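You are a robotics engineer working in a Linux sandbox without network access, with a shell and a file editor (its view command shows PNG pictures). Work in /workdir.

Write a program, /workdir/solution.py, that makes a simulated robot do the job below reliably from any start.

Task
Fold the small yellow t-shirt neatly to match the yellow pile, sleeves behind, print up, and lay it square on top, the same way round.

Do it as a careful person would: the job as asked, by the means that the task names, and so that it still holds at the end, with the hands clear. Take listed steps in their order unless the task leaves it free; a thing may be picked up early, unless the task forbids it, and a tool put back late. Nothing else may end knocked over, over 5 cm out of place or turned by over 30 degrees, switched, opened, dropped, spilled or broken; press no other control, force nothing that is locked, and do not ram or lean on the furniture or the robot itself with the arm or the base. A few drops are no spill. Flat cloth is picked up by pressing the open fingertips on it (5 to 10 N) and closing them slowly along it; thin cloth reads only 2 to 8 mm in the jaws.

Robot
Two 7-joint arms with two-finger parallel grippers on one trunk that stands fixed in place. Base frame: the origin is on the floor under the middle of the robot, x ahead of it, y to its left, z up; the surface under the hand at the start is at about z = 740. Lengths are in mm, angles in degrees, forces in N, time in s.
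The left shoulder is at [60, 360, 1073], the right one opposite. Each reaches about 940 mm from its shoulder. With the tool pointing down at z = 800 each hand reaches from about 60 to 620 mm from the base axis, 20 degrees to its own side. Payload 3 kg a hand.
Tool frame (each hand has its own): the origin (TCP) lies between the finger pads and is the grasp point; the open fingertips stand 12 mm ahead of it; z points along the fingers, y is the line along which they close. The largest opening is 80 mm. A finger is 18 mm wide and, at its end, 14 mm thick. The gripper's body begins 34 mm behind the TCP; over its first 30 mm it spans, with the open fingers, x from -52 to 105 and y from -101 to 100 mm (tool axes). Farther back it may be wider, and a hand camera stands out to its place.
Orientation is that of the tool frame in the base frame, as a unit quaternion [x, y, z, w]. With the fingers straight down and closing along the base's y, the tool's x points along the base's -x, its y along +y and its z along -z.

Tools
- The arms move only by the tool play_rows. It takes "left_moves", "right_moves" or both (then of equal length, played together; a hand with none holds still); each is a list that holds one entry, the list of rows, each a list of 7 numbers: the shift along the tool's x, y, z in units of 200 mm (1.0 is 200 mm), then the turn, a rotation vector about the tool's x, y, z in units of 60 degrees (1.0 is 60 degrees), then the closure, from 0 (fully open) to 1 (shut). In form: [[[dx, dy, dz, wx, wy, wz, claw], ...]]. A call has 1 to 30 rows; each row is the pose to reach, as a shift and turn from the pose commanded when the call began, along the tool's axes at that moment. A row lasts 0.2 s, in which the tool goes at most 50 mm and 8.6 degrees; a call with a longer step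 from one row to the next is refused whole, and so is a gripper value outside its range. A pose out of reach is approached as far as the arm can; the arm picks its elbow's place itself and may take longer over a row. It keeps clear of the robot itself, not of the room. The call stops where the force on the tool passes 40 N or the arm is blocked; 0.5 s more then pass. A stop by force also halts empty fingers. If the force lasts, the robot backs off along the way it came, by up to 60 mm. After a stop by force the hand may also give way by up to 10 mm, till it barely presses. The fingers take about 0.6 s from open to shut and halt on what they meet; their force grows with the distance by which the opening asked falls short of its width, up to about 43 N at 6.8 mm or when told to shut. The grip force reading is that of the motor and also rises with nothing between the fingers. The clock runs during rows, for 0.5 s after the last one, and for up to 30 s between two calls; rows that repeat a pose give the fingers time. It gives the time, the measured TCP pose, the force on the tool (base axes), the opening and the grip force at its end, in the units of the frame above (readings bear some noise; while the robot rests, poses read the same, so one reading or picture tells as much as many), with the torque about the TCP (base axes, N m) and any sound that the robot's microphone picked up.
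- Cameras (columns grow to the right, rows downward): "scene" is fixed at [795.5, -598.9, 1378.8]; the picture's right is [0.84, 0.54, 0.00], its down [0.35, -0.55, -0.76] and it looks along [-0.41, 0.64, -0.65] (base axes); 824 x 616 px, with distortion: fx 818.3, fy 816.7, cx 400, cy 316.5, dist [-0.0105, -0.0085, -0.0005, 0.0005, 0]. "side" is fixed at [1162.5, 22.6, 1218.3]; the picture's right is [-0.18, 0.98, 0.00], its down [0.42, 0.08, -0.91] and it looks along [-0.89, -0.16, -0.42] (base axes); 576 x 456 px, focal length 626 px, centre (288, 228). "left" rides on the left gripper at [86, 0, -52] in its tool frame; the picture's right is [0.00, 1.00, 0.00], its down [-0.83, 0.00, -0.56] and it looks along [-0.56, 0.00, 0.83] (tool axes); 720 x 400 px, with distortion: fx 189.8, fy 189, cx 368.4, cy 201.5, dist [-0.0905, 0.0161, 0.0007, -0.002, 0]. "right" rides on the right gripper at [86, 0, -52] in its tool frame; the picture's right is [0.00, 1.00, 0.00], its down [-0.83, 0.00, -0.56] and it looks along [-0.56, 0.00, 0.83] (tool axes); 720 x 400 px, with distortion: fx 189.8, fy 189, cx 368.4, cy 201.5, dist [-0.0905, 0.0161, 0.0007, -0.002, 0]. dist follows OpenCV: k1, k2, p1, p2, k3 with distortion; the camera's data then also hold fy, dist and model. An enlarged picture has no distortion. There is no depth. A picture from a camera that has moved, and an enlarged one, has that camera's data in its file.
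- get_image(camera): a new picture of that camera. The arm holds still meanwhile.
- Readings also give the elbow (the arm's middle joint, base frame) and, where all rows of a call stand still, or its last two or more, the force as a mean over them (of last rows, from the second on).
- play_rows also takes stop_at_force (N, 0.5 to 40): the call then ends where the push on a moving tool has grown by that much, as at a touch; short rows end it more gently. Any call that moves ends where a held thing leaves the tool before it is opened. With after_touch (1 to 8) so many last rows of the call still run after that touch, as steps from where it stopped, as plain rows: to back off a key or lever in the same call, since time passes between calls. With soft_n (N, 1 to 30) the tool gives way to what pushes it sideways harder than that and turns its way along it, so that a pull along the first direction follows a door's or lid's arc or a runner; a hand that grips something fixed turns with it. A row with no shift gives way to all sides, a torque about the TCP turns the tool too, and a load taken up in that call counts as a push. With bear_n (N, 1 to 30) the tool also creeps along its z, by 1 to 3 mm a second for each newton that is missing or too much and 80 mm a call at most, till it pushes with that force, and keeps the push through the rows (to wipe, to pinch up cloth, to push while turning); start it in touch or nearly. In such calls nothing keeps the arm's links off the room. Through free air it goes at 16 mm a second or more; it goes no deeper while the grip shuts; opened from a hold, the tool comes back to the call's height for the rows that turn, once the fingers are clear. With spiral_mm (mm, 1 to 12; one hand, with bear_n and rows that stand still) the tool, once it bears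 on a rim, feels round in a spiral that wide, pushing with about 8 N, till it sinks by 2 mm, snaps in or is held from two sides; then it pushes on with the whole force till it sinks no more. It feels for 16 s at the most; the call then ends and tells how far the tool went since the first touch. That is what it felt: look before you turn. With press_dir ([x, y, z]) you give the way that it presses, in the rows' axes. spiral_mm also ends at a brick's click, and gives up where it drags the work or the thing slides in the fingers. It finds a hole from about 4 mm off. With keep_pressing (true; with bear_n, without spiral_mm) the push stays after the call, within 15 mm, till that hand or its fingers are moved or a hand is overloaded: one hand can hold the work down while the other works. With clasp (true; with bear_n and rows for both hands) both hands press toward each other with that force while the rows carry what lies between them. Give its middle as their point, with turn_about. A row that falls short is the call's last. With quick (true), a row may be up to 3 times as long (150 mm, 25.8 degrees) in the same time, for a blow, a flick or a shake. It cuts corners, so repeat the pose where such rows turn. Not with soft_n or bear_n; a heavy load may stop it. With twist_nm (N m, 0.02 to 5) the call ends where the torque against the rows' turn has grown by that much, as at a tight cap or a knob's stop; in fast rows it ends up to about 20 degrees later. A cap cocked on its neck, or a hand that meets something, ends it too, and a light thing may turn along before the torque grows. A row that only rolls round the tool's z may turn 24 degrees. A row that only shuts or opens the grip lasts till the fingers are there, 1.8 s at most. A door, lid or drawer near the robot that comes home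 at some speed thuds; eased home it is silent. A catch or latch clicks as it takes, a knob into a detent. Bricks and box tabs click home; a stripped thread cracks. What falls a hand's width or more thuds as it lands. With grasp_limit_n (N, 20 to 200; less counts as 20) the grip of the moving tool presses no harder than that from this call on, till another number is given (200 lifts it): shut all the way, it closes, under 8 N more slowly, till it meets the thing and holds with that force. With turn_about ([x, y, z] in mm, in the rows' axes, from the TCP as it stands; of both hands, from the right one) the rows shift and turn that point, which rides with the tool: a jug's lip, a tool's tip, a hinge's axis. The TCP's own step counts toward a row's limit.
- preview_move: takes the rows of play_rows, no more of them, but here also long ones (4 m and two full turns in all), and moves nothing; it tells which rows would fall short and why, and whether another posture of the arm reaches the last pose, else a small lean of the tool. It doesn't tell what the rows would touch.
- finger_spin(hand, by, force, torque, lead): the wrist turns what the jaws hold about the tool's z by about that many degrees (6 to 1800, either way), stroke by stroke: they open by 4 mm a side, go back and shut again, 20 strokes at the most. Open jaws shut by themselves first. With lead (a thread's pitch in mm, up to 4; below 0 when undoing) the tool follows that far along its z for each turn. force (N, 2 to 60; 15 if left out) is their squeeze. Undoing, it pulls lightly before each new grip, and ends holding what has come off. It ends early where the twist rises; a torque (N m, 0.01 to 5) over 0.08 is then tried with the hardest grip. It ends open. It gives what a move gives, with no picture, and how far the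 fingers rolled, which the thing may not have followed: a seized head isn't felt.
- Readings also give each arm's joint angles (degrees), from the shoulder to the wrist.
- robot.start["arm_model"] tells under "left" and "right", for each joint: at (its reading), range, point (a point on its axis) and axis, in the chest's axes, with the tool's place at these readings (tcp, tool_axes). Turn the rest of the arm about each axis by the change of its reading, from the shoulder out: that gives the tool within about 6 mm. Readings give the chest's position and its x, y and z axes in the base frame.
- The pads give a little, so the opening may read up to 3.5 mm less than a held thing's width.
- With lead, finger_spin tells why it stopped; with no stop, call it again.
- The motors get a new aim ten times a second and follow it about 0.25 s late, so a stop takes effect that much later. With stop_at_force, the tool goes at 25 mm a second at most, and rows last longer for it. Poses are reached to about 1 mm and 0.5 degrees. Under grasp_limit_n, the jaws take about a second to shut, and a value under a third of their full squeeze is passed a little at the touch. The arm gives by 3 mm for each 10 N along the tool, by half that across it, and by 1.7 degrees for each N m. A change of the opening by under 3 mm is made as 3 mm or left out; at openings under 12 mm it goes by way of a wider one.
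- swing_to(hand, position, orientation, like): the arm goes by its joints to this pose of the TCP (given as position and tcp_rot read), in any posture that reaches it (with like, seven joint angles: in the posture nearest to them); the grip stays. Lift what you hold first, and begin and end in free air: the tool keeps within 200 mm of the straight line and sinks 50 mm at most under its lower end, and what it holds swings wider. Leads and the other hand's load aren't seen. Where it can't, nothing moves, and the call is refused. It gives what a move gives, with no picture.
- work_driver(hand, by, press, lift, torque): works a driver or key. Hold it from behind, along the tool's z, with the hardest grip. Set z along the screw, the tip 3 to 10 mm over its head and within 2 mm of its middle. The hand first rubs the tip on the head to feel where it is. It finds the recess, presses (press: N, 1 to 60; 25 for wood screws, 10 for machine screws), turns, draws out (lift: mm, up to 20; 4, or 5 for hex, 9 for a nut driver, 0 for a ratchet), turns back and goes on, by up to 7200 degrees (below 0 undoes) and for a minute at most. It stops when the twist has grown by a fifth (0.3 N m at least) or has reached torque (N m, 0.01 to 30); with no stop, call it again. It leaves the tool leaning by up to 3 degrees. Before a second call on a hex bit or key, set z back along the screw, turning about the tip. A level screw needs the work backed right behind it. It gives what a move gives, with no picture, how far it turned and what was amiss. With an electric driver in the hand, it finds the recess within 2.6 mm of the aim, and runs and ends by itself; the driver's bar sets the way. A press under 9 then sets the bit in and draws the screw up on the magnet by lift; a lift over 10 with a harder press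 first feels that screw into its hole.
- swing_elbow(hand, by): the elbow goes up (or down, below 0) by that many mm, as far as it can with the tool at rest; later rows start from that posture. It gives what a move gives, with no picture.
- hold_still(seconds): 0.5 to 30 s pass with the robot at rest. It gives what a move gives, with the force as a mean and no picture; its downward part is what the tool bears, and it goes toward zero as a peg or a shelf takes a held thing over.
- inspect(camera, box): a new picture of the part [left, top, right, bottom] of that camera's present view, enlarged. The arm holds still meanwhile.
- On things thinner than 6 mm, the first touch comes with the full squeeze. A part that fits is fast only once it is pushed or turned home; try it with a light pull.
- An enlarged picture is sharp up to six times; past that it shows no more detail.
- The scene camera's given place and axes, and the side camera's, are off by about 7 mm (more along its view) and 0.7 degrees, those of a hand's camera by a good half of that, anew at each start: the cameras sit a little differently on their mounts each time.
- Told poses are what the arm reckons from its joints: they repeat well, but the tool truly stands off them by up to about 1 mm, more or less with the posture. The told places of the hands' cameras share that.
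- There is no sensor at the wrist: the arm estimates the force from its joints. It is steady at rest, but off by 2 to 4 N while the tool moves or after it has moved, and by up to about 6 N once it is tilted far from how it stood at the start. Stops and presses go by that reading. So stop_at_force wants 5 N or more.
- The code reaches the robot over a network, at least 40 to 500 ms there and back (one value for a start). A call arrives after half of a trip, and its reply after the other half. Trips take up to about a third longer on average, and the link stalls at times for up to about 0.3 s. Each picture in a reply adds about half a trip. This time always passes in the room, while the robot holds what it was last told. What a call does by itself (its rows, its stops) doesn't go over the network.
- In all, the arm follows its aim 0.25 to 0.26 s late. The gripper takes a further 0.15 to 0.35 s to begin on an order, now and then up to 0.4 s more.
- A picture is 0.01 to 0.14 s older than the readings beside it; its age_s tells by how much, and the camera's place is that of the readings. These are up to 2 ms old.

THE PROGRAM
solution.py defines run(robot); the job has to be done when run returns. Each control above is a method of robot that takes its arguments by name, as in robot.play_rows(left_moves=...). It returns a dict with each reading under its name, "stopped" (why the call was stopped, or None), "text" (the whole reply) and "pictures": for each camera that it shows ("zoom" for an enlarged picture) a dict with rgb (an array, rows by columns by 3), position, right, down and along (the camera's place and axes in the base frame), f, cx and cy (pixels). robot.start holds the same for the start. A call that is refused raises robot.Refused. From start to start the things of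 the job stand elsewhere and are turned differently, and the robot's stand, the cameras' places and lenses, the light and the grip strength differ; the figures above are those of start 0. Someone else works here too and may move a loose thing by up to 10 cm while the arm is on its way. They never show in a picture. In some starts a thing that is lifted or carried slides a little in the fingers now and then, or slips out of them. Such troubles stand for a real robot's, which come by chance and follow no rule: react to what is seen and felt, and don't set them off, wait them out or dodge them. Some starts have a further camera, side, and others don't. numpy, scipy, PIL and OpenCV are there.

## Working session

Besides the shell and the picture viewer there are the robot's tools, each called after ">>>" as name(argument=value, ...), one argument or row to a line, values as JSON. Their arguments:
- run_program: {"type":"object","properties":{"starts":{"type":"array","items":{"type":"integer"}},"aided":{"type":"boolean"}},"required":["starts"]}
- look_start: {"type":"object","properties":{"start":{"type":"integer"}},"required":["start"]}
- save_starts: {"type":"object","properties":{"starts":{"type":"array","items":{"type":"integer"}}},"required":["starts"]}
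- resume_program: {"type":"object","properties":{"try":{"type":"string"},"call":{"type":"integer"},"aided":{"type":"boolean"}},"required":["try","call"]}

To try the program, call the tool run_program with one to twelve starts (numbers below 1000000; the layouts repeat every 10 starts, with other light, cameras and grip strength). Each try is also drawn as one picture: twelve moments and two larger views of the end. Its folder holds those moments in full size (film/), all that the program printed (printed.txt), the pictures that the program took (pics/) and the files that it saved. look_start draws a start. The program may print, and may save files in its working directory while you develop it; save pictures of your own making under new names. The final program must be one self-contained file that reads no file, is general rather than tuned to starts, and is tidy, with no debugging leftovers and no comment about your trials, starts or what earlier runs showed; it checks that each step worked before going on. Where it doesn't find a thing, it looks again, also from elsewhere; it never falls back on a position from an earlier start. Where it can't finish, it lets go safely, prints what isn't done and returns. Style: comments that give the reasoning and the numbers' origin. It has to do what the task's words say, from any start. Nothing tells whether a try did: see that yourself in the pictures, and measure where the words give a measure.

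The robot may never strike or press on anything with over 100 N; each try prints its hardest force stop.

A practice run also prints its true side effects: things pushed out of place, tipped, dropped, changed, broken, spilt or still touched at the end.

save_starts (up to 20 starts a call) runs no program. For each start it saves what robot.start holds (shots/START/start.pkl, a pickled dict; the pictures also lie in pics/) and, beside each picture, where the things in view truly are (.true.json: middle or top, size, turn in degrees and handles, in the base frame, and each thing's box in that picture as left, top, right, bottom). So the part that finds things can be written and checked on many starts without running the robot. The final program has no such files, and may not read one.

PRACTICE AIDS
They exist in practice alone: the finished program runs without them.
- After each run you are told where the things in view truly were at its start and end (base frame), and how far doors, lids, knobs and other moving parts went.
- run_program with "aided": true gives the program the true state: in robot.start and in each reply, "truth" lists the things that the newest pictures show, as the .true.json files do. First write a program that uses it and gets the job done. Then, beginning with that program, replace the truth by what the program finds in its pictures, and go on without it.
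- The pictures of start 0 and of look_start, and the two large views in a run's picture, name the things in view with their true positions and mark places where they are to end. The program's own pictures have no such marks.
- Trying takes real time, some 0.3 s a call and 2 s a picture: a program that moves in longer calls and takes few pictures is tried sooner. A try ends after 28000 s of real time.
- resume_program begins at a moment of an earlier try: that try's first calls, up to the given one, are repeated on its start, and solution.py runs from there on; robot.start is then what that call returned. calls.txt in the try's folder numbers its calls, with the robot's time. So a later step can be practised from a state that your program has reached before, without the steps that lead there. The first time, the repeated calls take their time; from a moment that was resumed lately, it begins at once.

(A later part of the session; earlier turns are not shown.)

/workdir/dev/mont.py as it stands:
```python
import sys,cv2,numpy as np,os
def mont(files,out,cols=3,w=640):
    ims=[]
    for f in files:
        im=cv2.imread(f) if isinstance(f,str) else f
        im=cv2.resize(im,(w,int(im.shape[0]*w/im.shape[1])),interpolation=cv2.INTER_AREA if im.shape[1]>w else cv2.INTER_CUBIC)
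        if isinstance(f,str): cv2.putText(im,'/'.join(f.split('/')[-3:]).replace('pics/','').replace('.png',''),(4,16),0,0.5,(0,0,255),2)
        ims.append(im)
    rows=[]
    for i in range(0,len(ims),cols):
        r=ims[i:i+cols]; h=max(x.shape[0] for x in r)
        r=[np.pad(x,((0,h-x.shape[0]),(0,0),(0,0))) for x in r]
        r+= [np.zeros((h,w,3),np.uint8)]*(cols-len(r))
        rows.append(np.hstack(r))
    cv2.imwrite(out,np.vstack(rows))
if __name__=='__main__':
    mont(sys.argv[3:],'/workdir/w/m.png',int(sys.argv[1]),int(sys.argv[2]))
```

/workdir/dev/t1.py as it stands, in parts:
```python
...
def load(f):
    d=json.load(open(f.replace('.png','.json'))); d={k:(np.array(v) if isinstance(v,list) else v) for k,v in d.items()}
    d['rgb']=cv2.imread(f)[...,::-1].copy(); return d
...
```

View /workdir/w/m.png

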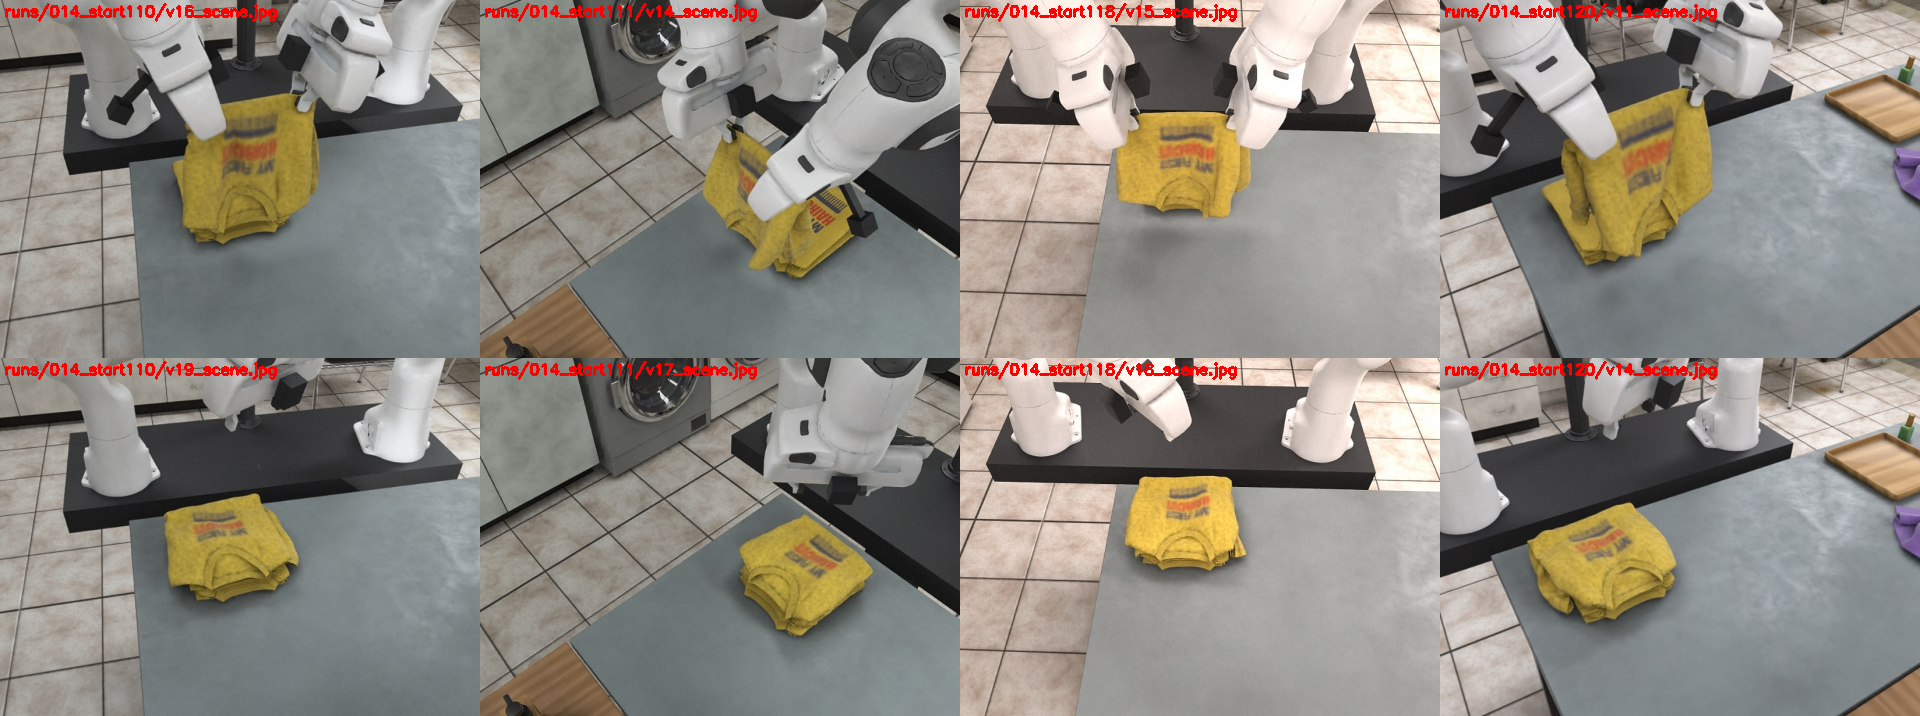

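```bash
cd /workdir; for s in 110 111 118 119 120 127; do grep -E "^END" runs/014_start$s/log.txt | cut -c1-700; done; cat shots/0/pics/*scene.true.json | python3 -c "
import json,sys
d=json.load(sys.stdin)
for t in (d if isinstance(d,list) else d.get('things',d)):
    if 'shirt' in t['name']: print(t)"; ls runs/014_start111/film runs/014_start111/pics | head -50
```

```text
END (array([-107.2,  104.8]), array([-113. ,  113.1])) [(np.complex128(21+11j), np.float64(-4.1))] {'name': 'small yellow t-shirt', 'centre': [372.0, -163.0, 792.0], 'corners': [[274.0, -67.0, 779.0], [293.0, -275.0, 795.0], [468.0, -277.0, 772.0], [441.0, -36.0, 750.0]], 'top_z': 816.0, 'own_corners': [[433.0, -44.0, 747.0], [462.0, -169.0, 788.0], [437.0, -180.0, 807.0], [416.0, -147.0, 804.0]], 'lies_open': 0.34, 'neck': [486.0, -163.0, 783.0]}
END (array([-98.8, 102.5]), array([-102.2,  111.4])) [(np.complex128(27-5j), np.float64(2.7))] {'name': 'small yellow t-shirt', 'centre': [383.0, -40.0, 798.0], 'corners': [[288.0, -132.0, 804.0], [462.0, -152.0, 803.0], [483.0, 54.0, 808.0], [303.0, 62.0, 797.0]], 'top_z': 824.0, 'own_corners': [[478.0, 46.0, 781.0], [459.0, -126.0, 807.0], [437.0, -66.0, 798.0], [428.0, -47.0, 802.0]], 'lies_open': 0.29, 'neck': [484.0, -35.0, 788.0]}
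END (array([-112. ,  106.7]), array([-106.6,  117.8])) [(np.complex128(22-9j), np.float64(0.4))] {'name': 'small yellow t-shirt', 'centre': [354.0, 28.0, 790.0], 'corners': [[256.0, 124.0, 790.0], [260.0, -80.0, 799.0], [440.0, -97.0, 785.0], [433.0, 157.0, 748.0]], 'top_z': 816.0, 'own_corners': [[444.0, 143.0, 759.0], [455.0, -73.0, 761.0], [396.0, -13.0, 795.0], [387.0, 60.0, 786.0]], 'lies_open': 0.34, 'neck': [468.0, 31.0, 783.0]}
END (array([-101.7,  106.2]), array([-114.6,   93.2])) [(np.complex128(29+1j), np.float64(-0.3))] {'name': 'small yellow t-shirt', 'centre': [372.0, -188.0, 794.0], 'corners': [[276.0, -103.0, 795.0], [280.0, -288.0, 791.0], [468.0, -284.0, 792.0], [467.0, -88.0, 773.0]], 'top_z': 818.0, 'own_corners': [[462.0, -92.0, 763.0], [454.0, -214.0, 803.0], [418.0, -207.0, 795.0], [415.0, -160.0, 793.0]], 'lies_open': 0.3, 'neck': [480.0, -179.0, 785.0]}
END (array([-112.4,   98.5]), array([-108.6,  111.4])) [(np.complex128(18-2j), np.float64(2.5))] {'name': 'small yellow t-shirt', 'centre': [375.0, -174.0, 792.0], 'corners': [[287.0, -67.0, 809.0], [283.0, -284.0, 788.0], [490.0, -248.0, 794.0], [465.0, -68.0, 780.0]], 'top_z': 815.0, 'own_corners': [[461.0, -121.0, 795.0], [449.0, -274.0, 748.0], [420.0, -227.0, 786.0], [420.0, -130.0, 802.0]], 'lies_open': 0.34, 'neck': [497.0, -171.0, 783.0]}
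END (array([-102.9,  112.5]), array([-105.8,  104.3])) [(np.complex128(34-5j), np.float64(-5.5))] {'name': 'small yellow t-shirt', 'centre': [338.0, -251.0, 793.0], 'corners': [[249.0, -151.0, 781.0], [256.0, -354.0, 794.0], [435.0, -356.0, 774.0], [422.0, -131.0, 793.0]], 'top_z': 816.0, 'own_corners': [[435.0, -152.0, 782.0], [414.0, -265.0, 791.0], [393.0, -269.0, 793.0], [379.0, -230.0, 789.0]], 'lies_open': 0.32, 'neck': [454.0, -241.0, 783.0]}
{'name': 'small yellow t-shirt', 'centre': [663.0, -218.0, 770.0], 'corners': [[574.0, -241.0, 773.0], [740.0, -318.0, 742.0], [744.0, -153.0, 746.0], [578.0, -136.0, 745.0]], 'top_z': 841.0, 'own_corners': [[629.0, -236.0, 747.0], [657.0, -237.0, 741.0], [725.0, -300.0, 741.0], [628.0, -120.0, 741.0]], 'lies_open': 0.21, 'neck': [704.0, -190.0, 741.0], 'box': [398, 476, 619, 635]}
{'name': 'folded yellow t-shirt', 'centre': [382.0, -171.0, 771.0], 'size': [189.0, 229.0, 21.0], 'yaw': -86.0, 'tilt': 0, 'foot_top_z': [761.0, 782.0], 'box': [148, 334, 398, 515]}
{'name': 'folded yellow t-shirt', 'centre': [394.0, -165.0, 750.0], 'size': [189.0, 229.0, 21.0], 'yaw': -88.0, 'tilt': 0, 'foot_top_z': [738.0, 762.0], 'box': [162, 395, 404, 528]}
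runs/014_start111/film:
00_0s.png
01_26s.png
02_50s.png
03_68s.png
04_93s.png
05_121s.png
06_150s.png
07_179s.png
08_216s.png
09_246s.png
10_291s.png
11_315s.png

runs/014_start111/pics:
000_left.json
000_left.png
000_right.json
000_right.png
000_scene.json
000_scene.png
000_side.json
000_side.png
002_left.json
002_left.png
003_right.json
003_right.png
005_left.json
005_left.png
006_right.json
006_right.png
009_zoom.json
009_zoom.png
011_zoom.json
011_zoom.png
017_zoom.json
017_zoom.png
026_zoom.json
026_zoom.png
035_zoom.json
035_zoom.png
045_zoom.json
045_zoom.png
055_zoom.json
055_zoom.png
067_zoom.json
067_zoom.png
078_zoom.json
078_zoom.png
088_zoom.json
```

```bash
cd /workdir; python3 dev/mont.py 8 245 $(for s in 112 113 114 115 116 117; do ls runs/014_start$s/v*_lay.jpg runs/014_start$s/v*_fla*.jpg 2>/dev/null | sort | head -8; done)
```

```text
(no output)
```

View /workdir/w/m.png

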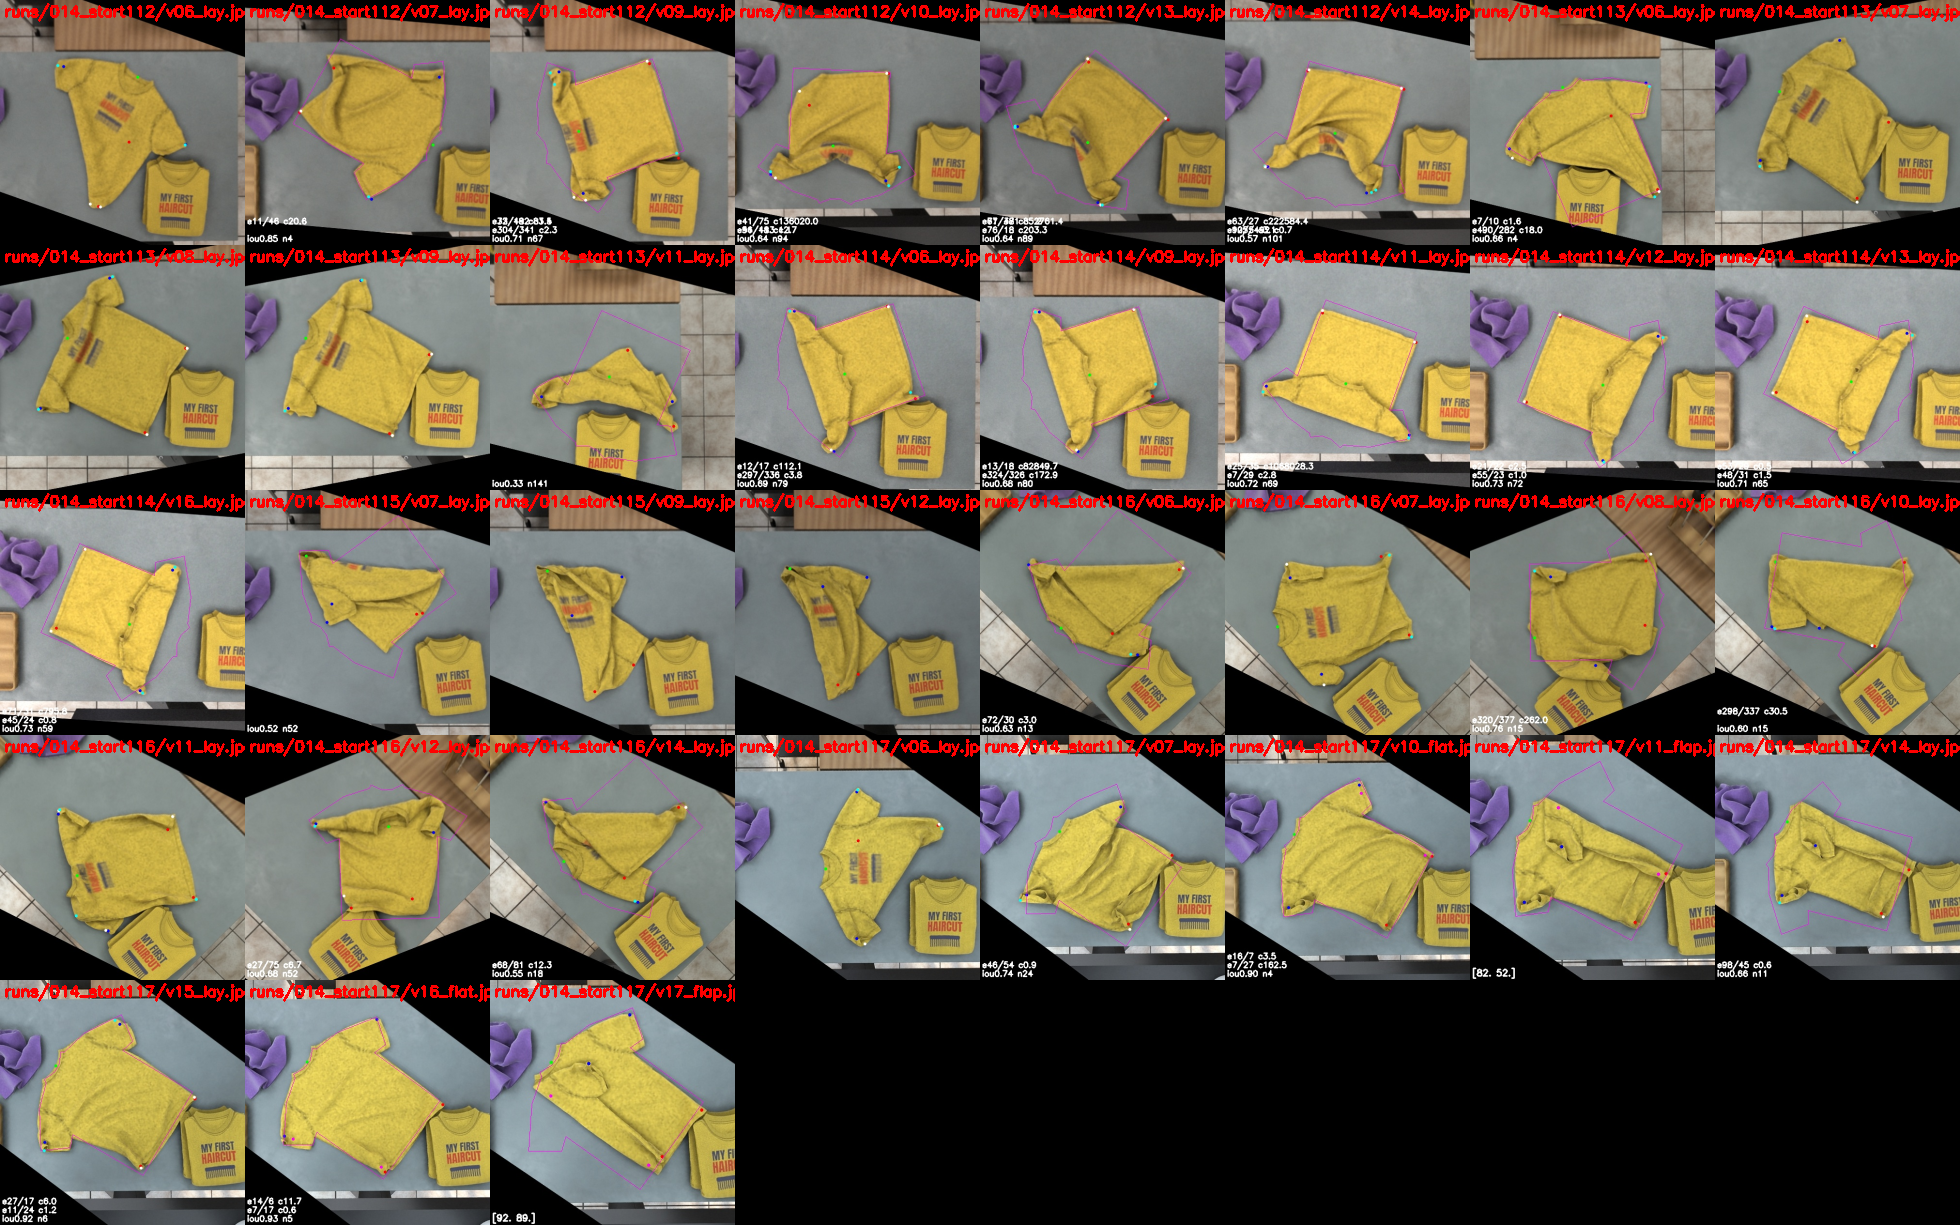

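```bash
cd /workdir; grep -v "truth" runs/014_start120/log.txt | cut -c1-170 | sed 's/np.float64//g' | head -120
```

```text
  t=2.2 (4 rows) L [ 545.  233. 1185.] y-15 w80.0 F-0.6 j3 1 e-1 R [ 544. -234. 1186.] y15 w80.0 F-0.4 j3 8 e-1
  t=5.3 (4 rows) L [ 697.  260. 1206.] y-9 w80.0 F-0.1 j3 -1 e-1 R [ 697. -260. 1207.] y9 w80.0 F0.0 j3 6 e-6
survey 6.61
  t=9.9 (13 rows) L [ 318.  729. 1069.] y55 w80.0 F-0.6 j3 -31 e56 R [ 442. -120. 1065.] y32 w80.0 F-0.7 j3 17 e9
pile (389.25-168.36j) -176.12 3.64 31.5
  t=12.8 (6 rows) L [ 318.  729. 1070.] y55 w80.0 F-0.1 j3 -31 e56 R [ 675. -201. 1094.] y14 w80.0 F-1.2 j3 8 e-12
  t=21.4 (11 rows) L [ 318.  728. 1070.] y55 w80.0 F0.4 j3 -31 e56 R [ 638. -216.  834.] y14 w8.2 F-0.9 j3 6 e-16
trail right 0.46 (288+100j) 172.0
  t=24.4 (11 rows) L [ 318.  728. 1070.] y55 w80.0 F0.5 j3 -31 e56 R [ 655. -226. 1300.] y48 w7.8 F-0.8 j3 11 e-8
  t=30.5 (27 rows) R [288. 100. 830.] y82 w4.9 F0.5 j3 23 e-48 L [ 631.   64. 1163.] y-27 w80.0 F0.5 j3 9 e9
TAIL 0 219.06
  t=32.8 (3 rows) R [288. 100. 890.] y82 w69.7 F-1.5 j3 27 e-31
  t=36.2 swing right [317.4, -728.7, 1070.0] [-55.6, -16.6, 0.5, 136.8, 0.2, 59.8, -0.3] None
  t=40.4 (17 rows) R [ 318. -728. 1070.] y-55 w69.7 F0.4 j3 1 e1 L [485. 127. 756.] y-102 w59.1 F10.8 j3 8 e28
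  t=42.7 (3 rows) L [485. 127. 768.] y-102 w4.6 F0.0 j3 7 e23
trail left 0.25 (756+238j) 22.0
  t=45.9 (12 rows) R [ 319. -728. 1070.] y-55 w69.7 F0.2 j3 1 e1 L [ 432.  119. 1300.] y-85 w4.2 F-1.2 j3 14 e-28
   room 4.15 31 32
  t=52.9 (30 rows) L [724. 225. 830.] y-68 w4.0 F-0.6 j3 8 e23 R [ 419.  137. 1145.] y54 w78.8 F0.2 j3 55 e-77
  t=54.5 (1 rows) L [756. 237. 831.] y-68 w4.0 F-0.9 j3 8 e22 R [ 440.  142. 1146.] y53 w78.8 F-0.5 j3 53 e-73
TAIL 1 435.92
  t=58.1 swing right [393.2, 35.1, 890.0] [69.4, 12.0, -19.1, 134.0, 6.9, 34.8, 81.4] None
   MISS right 4.36 [393.1+35.1j  13.  +0.j  -36.4 +0.j    0.  +0.j   60.  +0.j ]
  t=60.8 (8 rows) R [394.  36. 757.] y-36 w59.5 F9.7 j3 -10 e38
   MISS right 4.83 [393.5+35.7j  33.1 +0.j  -36.4 +0.j    0.5 +0.5j   0.  +0.j ]
  t=64.1 (2 rows) R [393.  35. 768.] y-37 w4.8 F-0.8 j3 -11 e37
  plans [1.0, 1.2]
lay 1.03 (708+52j) 80.0 170.0 335.0
  t=71.9 (30 rows) L [744. 258. 768.] y-17 w3.8 F-0.6 j3 6 e11 R [ 672. -154.  770.] y14 w4.8 F-0.5 j3 -26 e58
  t=75.4 (5 rows) L [764. 253. 889.] y-17 w56.0 F0.5 j3 8 e17 R [ 691. -157.  892.] y14 w55.7 F2.0 j3 -35 e84
  t=80.1 (15 rows) R [ 320. -727. 1071.] y-55 w55.7 F-0.1 j3 -60 e-171 L [ 612.   54. 1188.] y-29 w78.1 F0.8 j3 16 e17
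  side [392. -20.j 662.-186.j] flaw 25.93 cost 1.1 left
  t=82.9 (8 rows) L [412. -11. 890.] y-48 w56.0 F0.5 j3 22 e22 R [ 320. -728. 1071.] y-55 w55.7 F-0.7 j3 -60 e-171
  t=86.4 swing right [663.3, -165.3, 890.3] [17.2, 29.0, -1.0, 104.9, 10.3, 50.0, 57.8] None
  t=88.6 (7 rows) L [412. -11. 755.] y-48 w56.0 F5.6 j3 7 e34 R [ 664. -165.  756.] y-48 w55.7 F5.1 j3 0 e-6
  t=95.9 (2 rows) L [412. -11. 769.] y-48 w3.4 F-0.4 j3 8 e35 R [ 663. -164.  768.] y-48 w4.2 F-0.1 j3 0 e-6
  plans [3.4, 7.1, 4.5, 8.8]
lay 3.4 (774+160j) 124.0 -146.0 502.0
  t=103.2 (30 rows) L [540. 175. 918.] y-73 w3.4 F1.0 j3 12 e8 R [701. -61. 828.] y-73 w4.2 F-0.2 j3 -2 e6
  t=108.5 (16 rows) L [710. 290. 890.] y-90 w55.5 F0.5 j3 10 e23 R [796.   1. 888.] y-90 w55.5 F1.0 j3 -2 e3
  t=113.1 (19 rows) R [ 317. -727. 1069.] y-55 w55.5 F0.3 j3 -42 e-86 L [ 607.   36. 1193.] y-31 w77.5 F0.1 j3 12 e13
FLAT (484.18+213.9j) -51.03 miss 5.4699383 iou 0.95 neck 6.615235
  flap? (75.36+224.88j) (409.67+139.68j) [24.9 12.9] cost 166.14
  flap? (92.76+242.57j) (403.78+127.58j) [ 3.7 22.5] cost 0.98
  t=115.8 (8 rows) L [386.  -7. 891.] y-51 w42.6 F0.0 j3 20 e14 R [ 317. -727. 1070.] y-55 w55.5 F0.8 j3 -42 e-86
  t=118.1 swing right [637.3, -157.1, 888.4] [18.2, 25.6, -0.4, 111.2, 10.2, 46.4, 61.7] None
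  t=120.6 (9 rows) L [387.  -6. 756.] y-51 w42.6 F4.3 j3 5 e29 R [ 637. -160.  756.] y-51 w41.6 F1.6 j3 1 e-9
  t=127.5 (3 rows) L [387.  -7. 769.] y-51 w4.2 F-0.8 j3 6 e29 R [ 637. -160.  770.] y-51 w3.2 F-1.1 j3 1 e-8
  t=133.0 (21 rows) L [591. 159. 890.] y-51 w40.3 F0.0 j3 22 e37 R [ 687. -119.  891.] y-51 w40.3 F-0.9 j3 -1 e-7
  t=137.7 (16 rows) R [ 320. -730. 1072.] y-55 w40.3 F1.4 j3 -36 e-65 L [ 619.   53. 1136.] y-29 w80.0 F0.1 j3 22 e27
FLAP [86.1 86. ] [(85.0), (86.0), (87.0), (88.0), (89.0)]
  t=143.1 (22 rows) L [454. 124. 757.] y-51 w51.5 F6.3 j3 7 e30 R [ 663. -134.  757.] y-51 w49.2 F5.8 j3 2 e-11
  t=146.5 (2 rows) L [454. 124. 770.] y-51 w4.0 F-1.1 j3 10 e34 R [ 662. -135.  770.] y-51 w4.9 F0.0 j3 1 e-11
drape 1.45 (498+244j) 22.0 -1.0 left [179.1 179. ]
   MISS right 4.54 [ 337.5+198.j  220.   +0.j -158.   +0.j    0.   +0.j    0.   +0.j]
  t=153.4 (30 rows) L [644. 322. 960.] y-158 w4.0 F1.1 j3 21 e26 R [338. 197. 964.] y-40 w4.9 F0.4 j3 11 e-16
  t=160.2 (24 rows) L [725. 124. 890.] y-158 w40.1 F-0.1 j3 10 e22 R [416.  -0. 889.] y-158 w39.7 F-1.2 j3 7 e-7
  t=166.5 (24 rows) R [ 320. -729. 1066.] y-55 w39.7 F-0.3 j3 -47 e-99 L [726. 124. 890.] y-158 w40.1 F-0.3 j3 10 e22
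  t=170.5 swing left [609.5, 138.7, 1095.1] [24.7, 18.2, -3.2, 88.2, 0.8, 90.7, -0.6] None
  t=172.7 (1 rows) R [ 318. -730. 1067.] y-55 w39.7 F-0.9 j3 -47 e-99 L [ 610.  139. 1096.] y-22 w80.0 F-1.3 j3 -3 e-4
STRIP (11.13-12.74j) -1.6 slant -5.25 ends [ -8.1 399.3] sides [[-88.0, -93.0, -96.0, -102.0, -95.0, -81.0], [107.0, 110.0, 113.0, 114.0, 112.0, 104.0]] width [[195.3 202
  t=177.9 (17 rows) L [ 318.  728. 1070.] y55 w80.0 F0.1 j3 -38 e74 R [ 319. -730. 1066.] y-55 w39.7 F0.3 j3 -48 e-102
  t=180.4 swing right [447.4, -134.1, 1064.9] [31.5, -6.3, -1.2, 124.3, -0.1, 79.1, 0.3] None
  t=182.6 (1 rows) L [ 317.  728. 1071.] y55 w80.0 F0.2 j3 -38 e74 R [ 448. -135. 1065.] y30 w79.8 F0.9 j3 -1 e-1
pile (389.5-168.95j) -175.87 3.79 31.5
waist cost 0.13
  t=185.9 swing right [555.3, 85.7, 890.3] [39.1, 30.4, 0.8, 105.5, 22.3, 39.5, -82.1] None
  t=187.3 (1 rows) R [555.  87. 890.] y105 w49.8 F0.0 j3 1 e-11 L [ 317.  728. 1071.] y55 w80.0 F0.7 j3 -38 e74
  t=190.7 swing left [509.6, 255.7, 889.9] [-2.4, 3.0, 14.6, 147.8, 32.2, 25.2, -91.3] None
  t=193.0 (8 rows) R [555.  87. 758.] y105 w49.8 F2.8 j3 5 e-21 L [509. 254. 758.] y-75 w50.0 F3.4 j3 21 e45
  t=199.9 (3 rows) L [508. 255. 771.] y-75 w6.7 F-0.3 j3 21 e41 R [554.  87. 771.] y105 w5.3 F-0.9 j3 4 e-17
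  t=204.8 (21 rows) L [ 507.  -71. 1039.] y-86 w6.5 F0.6 j3 36 e34 R [ 520. -247. 1037.] y94 w5.3 F0.3 j3 -12 e-15
  t=211.7 (22 rows) L [281. -87. 934.] y-86 w44.5 F0.9 j3 45 e-0 R [ 296. -263.  931.] y94 w45.2 F-1.0 j3 -6 e-5
  t=215.5 swing left [319.0, 728.7, 1069.5] [-54.9, -16.4, 0.0, 136.7, 0.1, 59.9, 0.0] None
  t=218.4 (11 rows) L [ 317.  729. 1070.] y55 w44.5 F1.4 j3 -0 e0 R [ 449. -135. 1085.] y30 w80.0 F-0.2 j3 19 e13
END (array([-112.4,   98.5]), array([-108.6,  111.4])) [(np.complex128(18-2j), (2.5))] {'name': 'small yellow t-shirt', 'centre': [375.0, -174.0, 792.0], 'corne
  t=224.8 (20 rows) R [ 320. -728. 1069.] y-55 w80.0 F0.2 j3 -23 e-39 L [ 317.  729. 1070.] y55 w44.5 F1.1 j3 -0 e0
```

```bash
cd /workdir; for s in 112 114 117 118; do echo == $s; grep -v truth runs/014_start$s/log.txt | grep -B4 "^MISHAP" | cut -c1-330; done
```

```text
== 112
   MISS left 115.7 [ 465.4+520.7j  150.   +0.j  -114.6  +0.j     0.   +0.j    56.   +0.j ]
   MISS right 122.69 [265.2+294.6j 150.   +0.j   65.3  +0.j    0.   +0.j   56.   +0.j ]
  t=241.3 (21 rows) L [466. 520. 774.] y-115 w55.8 F0.1 j3 55 e256 R [280. 287. 768.] y65 w56.4 F-0.7 j3 -22 e83
   TEXT ["right hand out of reach, approached as far as the arm can: row 18 (row 18: the arm would meet the robot's body; short by 18.0 mm and 0.0 degrees)", "left joints allow a turn about the tool's z of: [120.0, -200.0]", "right joints allow a turn about the tool's z of: [50.0, 0.0]"]
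MISHAP the left arm fell short
--
   MISS left 114.84 [ 449.8+518.9j  150.   +0.j  -114.2  +0.j     0.   +0.j    56.   +0.j ]
   MISS right 122.37 [257.5+286.j 150.   +0.j  65.9  +0.j   0.   +0.j  56.   +0.j]
  t=328.5 (21 rows) L [447. 520. 775.] y-114 w55.5 F-0.2 j3 -71 e-283 R [278. 277. 770.] y66 w56.1 F-0.4 j3 -34 e125
   TEXT ["right hand out of reach, approached as far as the arm can: row 18 (row 18: the arm would meet the robot's body; short by 23.0 mm and 1.0 degrees)", "left joints allow a turn about the tool's z of: [0.0, -340.0]", "right joints allow a turn about the tool's z of: [30.0, -20.0]"]
MISHAP the left arm fell short
== 114
   MISS left 13.74 [367.8+248.4j  27.6  +0.j  -36.4  +0.j    6.4  -4.8j   0.   +0.j ]
   MISS right 12.46 [539.9+20.1j  27.9 +0.j  -36.4 +0.j   -6.4 +4.8j   0.  +0.j ]
  t=84.4 (3 rows) L [368. 248. 754.] y-36 w65.9 F2.2 j3 39 e59 R [542.  20. 756.] y-37 w28.5 F2.0 j3 1 e-7
   TEXT ["left joints allow a turn about the tool's z of: [260.0, -210.0]", "right joints allow a turn about the tool's z of: [80.0, -320.0]", 'stops so far: 1, the hardest at 40 N', 'stopped in row 2 (left hand): the force on the tool passed its limit at 40 N (the readings are from after the stop); the commanded pose is now the
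MISHAP stopped in row 2 (left hand): the force on the tool passed its limit at 40 N (the readings are from after the stop); the commanded pose is now the measured one
   MISS right 445.27 [538.8-97.8j 445.1 +0.j   28.7 +0.j  -14.9 -8.2j  80.  +0.j ]
   MISS left 483.6 [547. +371.6j 445.1  +0.j    1.4  +0.j  -17.   -0.4j  80.   +0.j ]
  t=85.1 (12 rows) R [541.  21. 756.] y-37 w39.8 F0.1 j3 1 e-7 L [368. 248. 753.] y-36 w76.0 F0.8 j3 39 e59
   TEXT ["left joints allow a turn about the tool's z of: [260.0, -210.0]", "right joints allow a turn about the tool's z of: [80.0, -320.0]", 'stops so far: 2, the hardest at 40 N', 'stopped in row 1 (left hand): the force on the tool passed its limit at 40 N (the readings are from after the stop); the commanded pose is now the
MISHAP stopped in row 1 (left hand): the force on the tool passed its limit at 40 N (the readings are from after the stop); the commanded pose is now the measured one
--
   MISS left 123.23 [440. +535.j 150.   +0.j  69.6  +0.j   0.   +0.j  56.   +0.j]
   MISS right 120.97 [256. +295.5j 150.   +0.j   69.7  +0.j    0.   +0.j   56.   +0.j ]
  t=253.2 (16 rows) L [460. 529. 768.] y70 w4.7 F0.4 j3 -4 e-27 R [281. 286. 772.] y71 w4.3 F0.2 j3 29 e-64
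   TEXT ["right hand out of reach, approached as far as the arm can: row 11 (row 11: the arm would meet the robot's body; short by 7.0 mm and 2.0 degrees)", "left joints allow a turn about the tool's z of: [170.0, -160.0]", "right joints allow a turn about the tool's z of: [120.0, -250.0]", 'stops so far: 2, the hardest at 40 N'
MISHAP the left arm fell short
== 117
   MISS left 93.6 [ 355.9+266.5j  150.   +0.j  -120.1  +0.j     0.   +0.j    56.   +0.j ]
   MISS right 90.5 [301.1-30.5j 150.  +0.j   59.9 +0.j    0.  +0.j   56.  +0.j ]
  t=155.7 (25 rows) L [358. 263. 796.] y-120 w56.2 F-1.4 j3 36 e71 R [301. -30. 800.] y60 w55.6 F-0.3 j3 31 e-53
   TEXT ["left joints allow a turn about the tool's z of: [160.0, -260.0]", "right joints allow a turn about the tool's z of: [70.0, -260.0]", 'stops so far: 1', "stopped in row 23 (left hand): the arm was blocked (arm near the robot's body); the commanded pose is now the measured one"]
MISHAP stopped in row 23 (left hand): the arm was blocked (arm near the robot's body); the commanded pose is now the measured one
--
  t=201.7 (20 rows) R [ 319. -728. 1070.] y-55 w39.7 F-0.1 j3 -21 e-37 L [504. 148. 889.] y-118 w40.2 F-0.4 j3 45 e51
  t=204.7 swing left [557.0, 18.2, 1125.4] [33.7, 20.5, 0.9, 80.4, -0.2, 96.4, 0.1] None
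  t=206.8 (1 rows) R [ 318. -728. 1070.] y-55 w39.7 F-1.2 j3 -22 e-38 L [ 556.   18. 1125.] y-35 w79.9 F0.3 j3 1 e1
FLAP [82.4 52.1] [np.float64(81.0), np.float64(81.0), np.float64(79.0), np.float64(83.0), np.float64(88.0)]
MISHAP the side didn't fold over
== 118
   MISS left 14.07 [361.1+269.9j  27.6  +0.j  -38.   +0.j    6.3  -4.9j   0.   +0.j ]
   MISS right 12.78 [544.6+16.6j  28.2 +0.j  -38.  +0.j   -6.1 +4.8j   0.  +0.j ]
  t=90.8 (3 rows) L [362. 270. 754.] y-38 w35.6 F1.7 j3 -3 e-51 R [545.  18. 756.] y-38 w15.7 F2.6 j3 -0 e-4
   TEXT ["left joints allow a turn about the tool's z of: [100.0, -300.0]", "right joints allow a turn about the tool's z of: [80.0, -320.0]", 'stops so far: 1, the hardest at 40 N', 'stopped in row 2 (left hand): the force on the tool passed its limit at 40 N (the readings are from after the stop); the commanded pose is now the
MISHAP stopped in row 2 (left hand): the force on the tool passed its limit at 40 N (the readings are from after the stop); the commanded pose is now the measured one
```

```bash
cd /workdir; grep -v truth runs/014_start114/log.txt | grep -B9 -m1 "^MISHAP" | cut -c1-200 | head -6; sed -n 28,36p runs/014_start114/calls.txt | cut -c1-250; ls runs/014_start114/film runs/014_start118/film; python3 dev/mont.py 3 640 runs/014_start114/film/03* runs/014_start118/film/03* runs/014_start117/film/05*
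```

```text
  side [776.+378.j 790. +73.j] flaw 31.66 cost 6.65 left
  side [524.  +4.j 346.+250.j] flaw 33.92 cost 4.35 right
  t=77.8 (9 rows) L [368. 248. 891.] y-36 w55.8 F0.1 j3 11 e-18 R [ 319. -729. 1070.] y-55 w56.2 F-0.8 j3 -51 e-117
  t=80.9 swing right [540.3, 19.0, 890.9] [37.3, 25.2, -0.7, 111.5, 11.3, 46.1, 65.0] None
  t=83.3 (8 rows) L [368. 248. 755.] y-36 w55.8 F0.1 j3 39 e58 R [542.  20. 756.] y-36 w55.8 F2.8 j3 1 e-7
   MISS left 13.74 [367.8+248.4j  27.6  +0.j  -36.4  +0.j    6.4  -4.8j   0.   +0.j ]
28 80.9 s swing_to
29 83.3 s play_rows
30 84.4 s play_rows
31 85.1 s play_rows
32 92.1 s play_rows
33 96.5 s play_rows
34 98.6 s swing_to
35 100.0 s play_rows
36 100.1 s get_image
runs/014_start114/film:
00_0s.png
01_27s.png
02_48s.png
03_74s.png
04_99s.png
05_126s.png
06_145s.png
07_177s.png
08_209s.png
09_249s.png
10_297s.png
11_344s.png

runs/014_start118/film:
00_0s.png
01_27s.png
02_53s.png
03_80s.png
04_104s.png
05_130s.png
06_151s.png
07_183s.png
08_219s.png
09_261s.png
10_313s.png
11_334s.png
```

View /workdir/w/m.png

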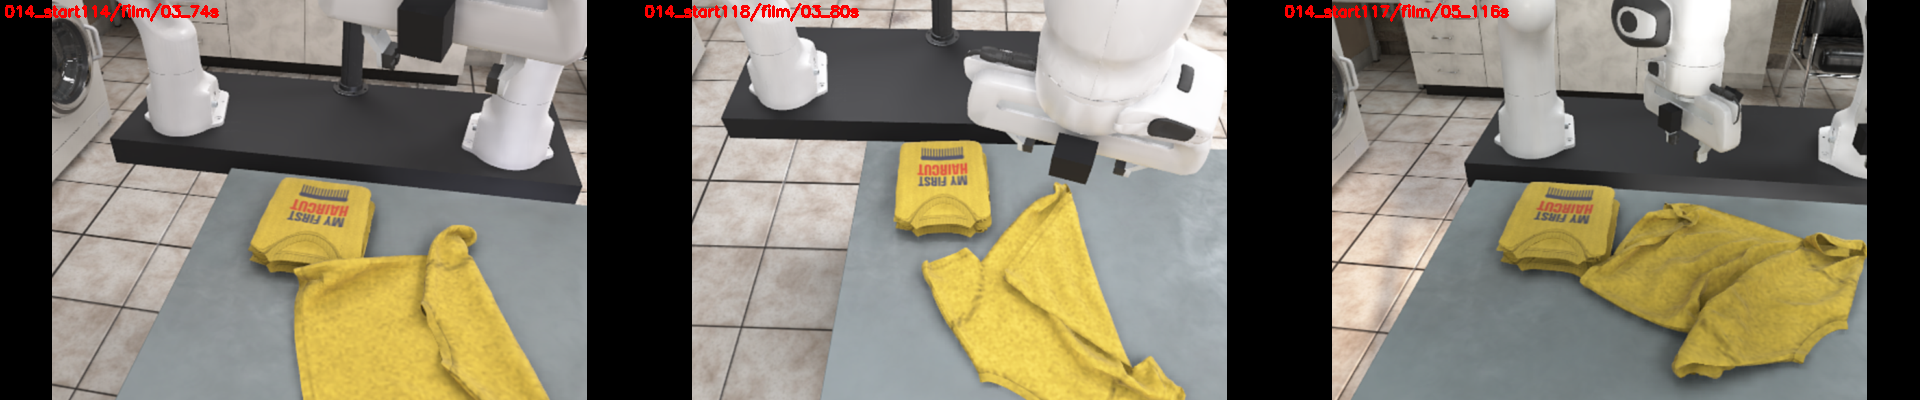

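```bash
cd /workdir; python3 dev/mont.py 5 390 runs/014_start114/v*room* runs/014_start112/v*room* runs/014_start117/v*room* runs/014_start113/v*room* runs/014_start116/v*room*
```

```text
(no output)
```

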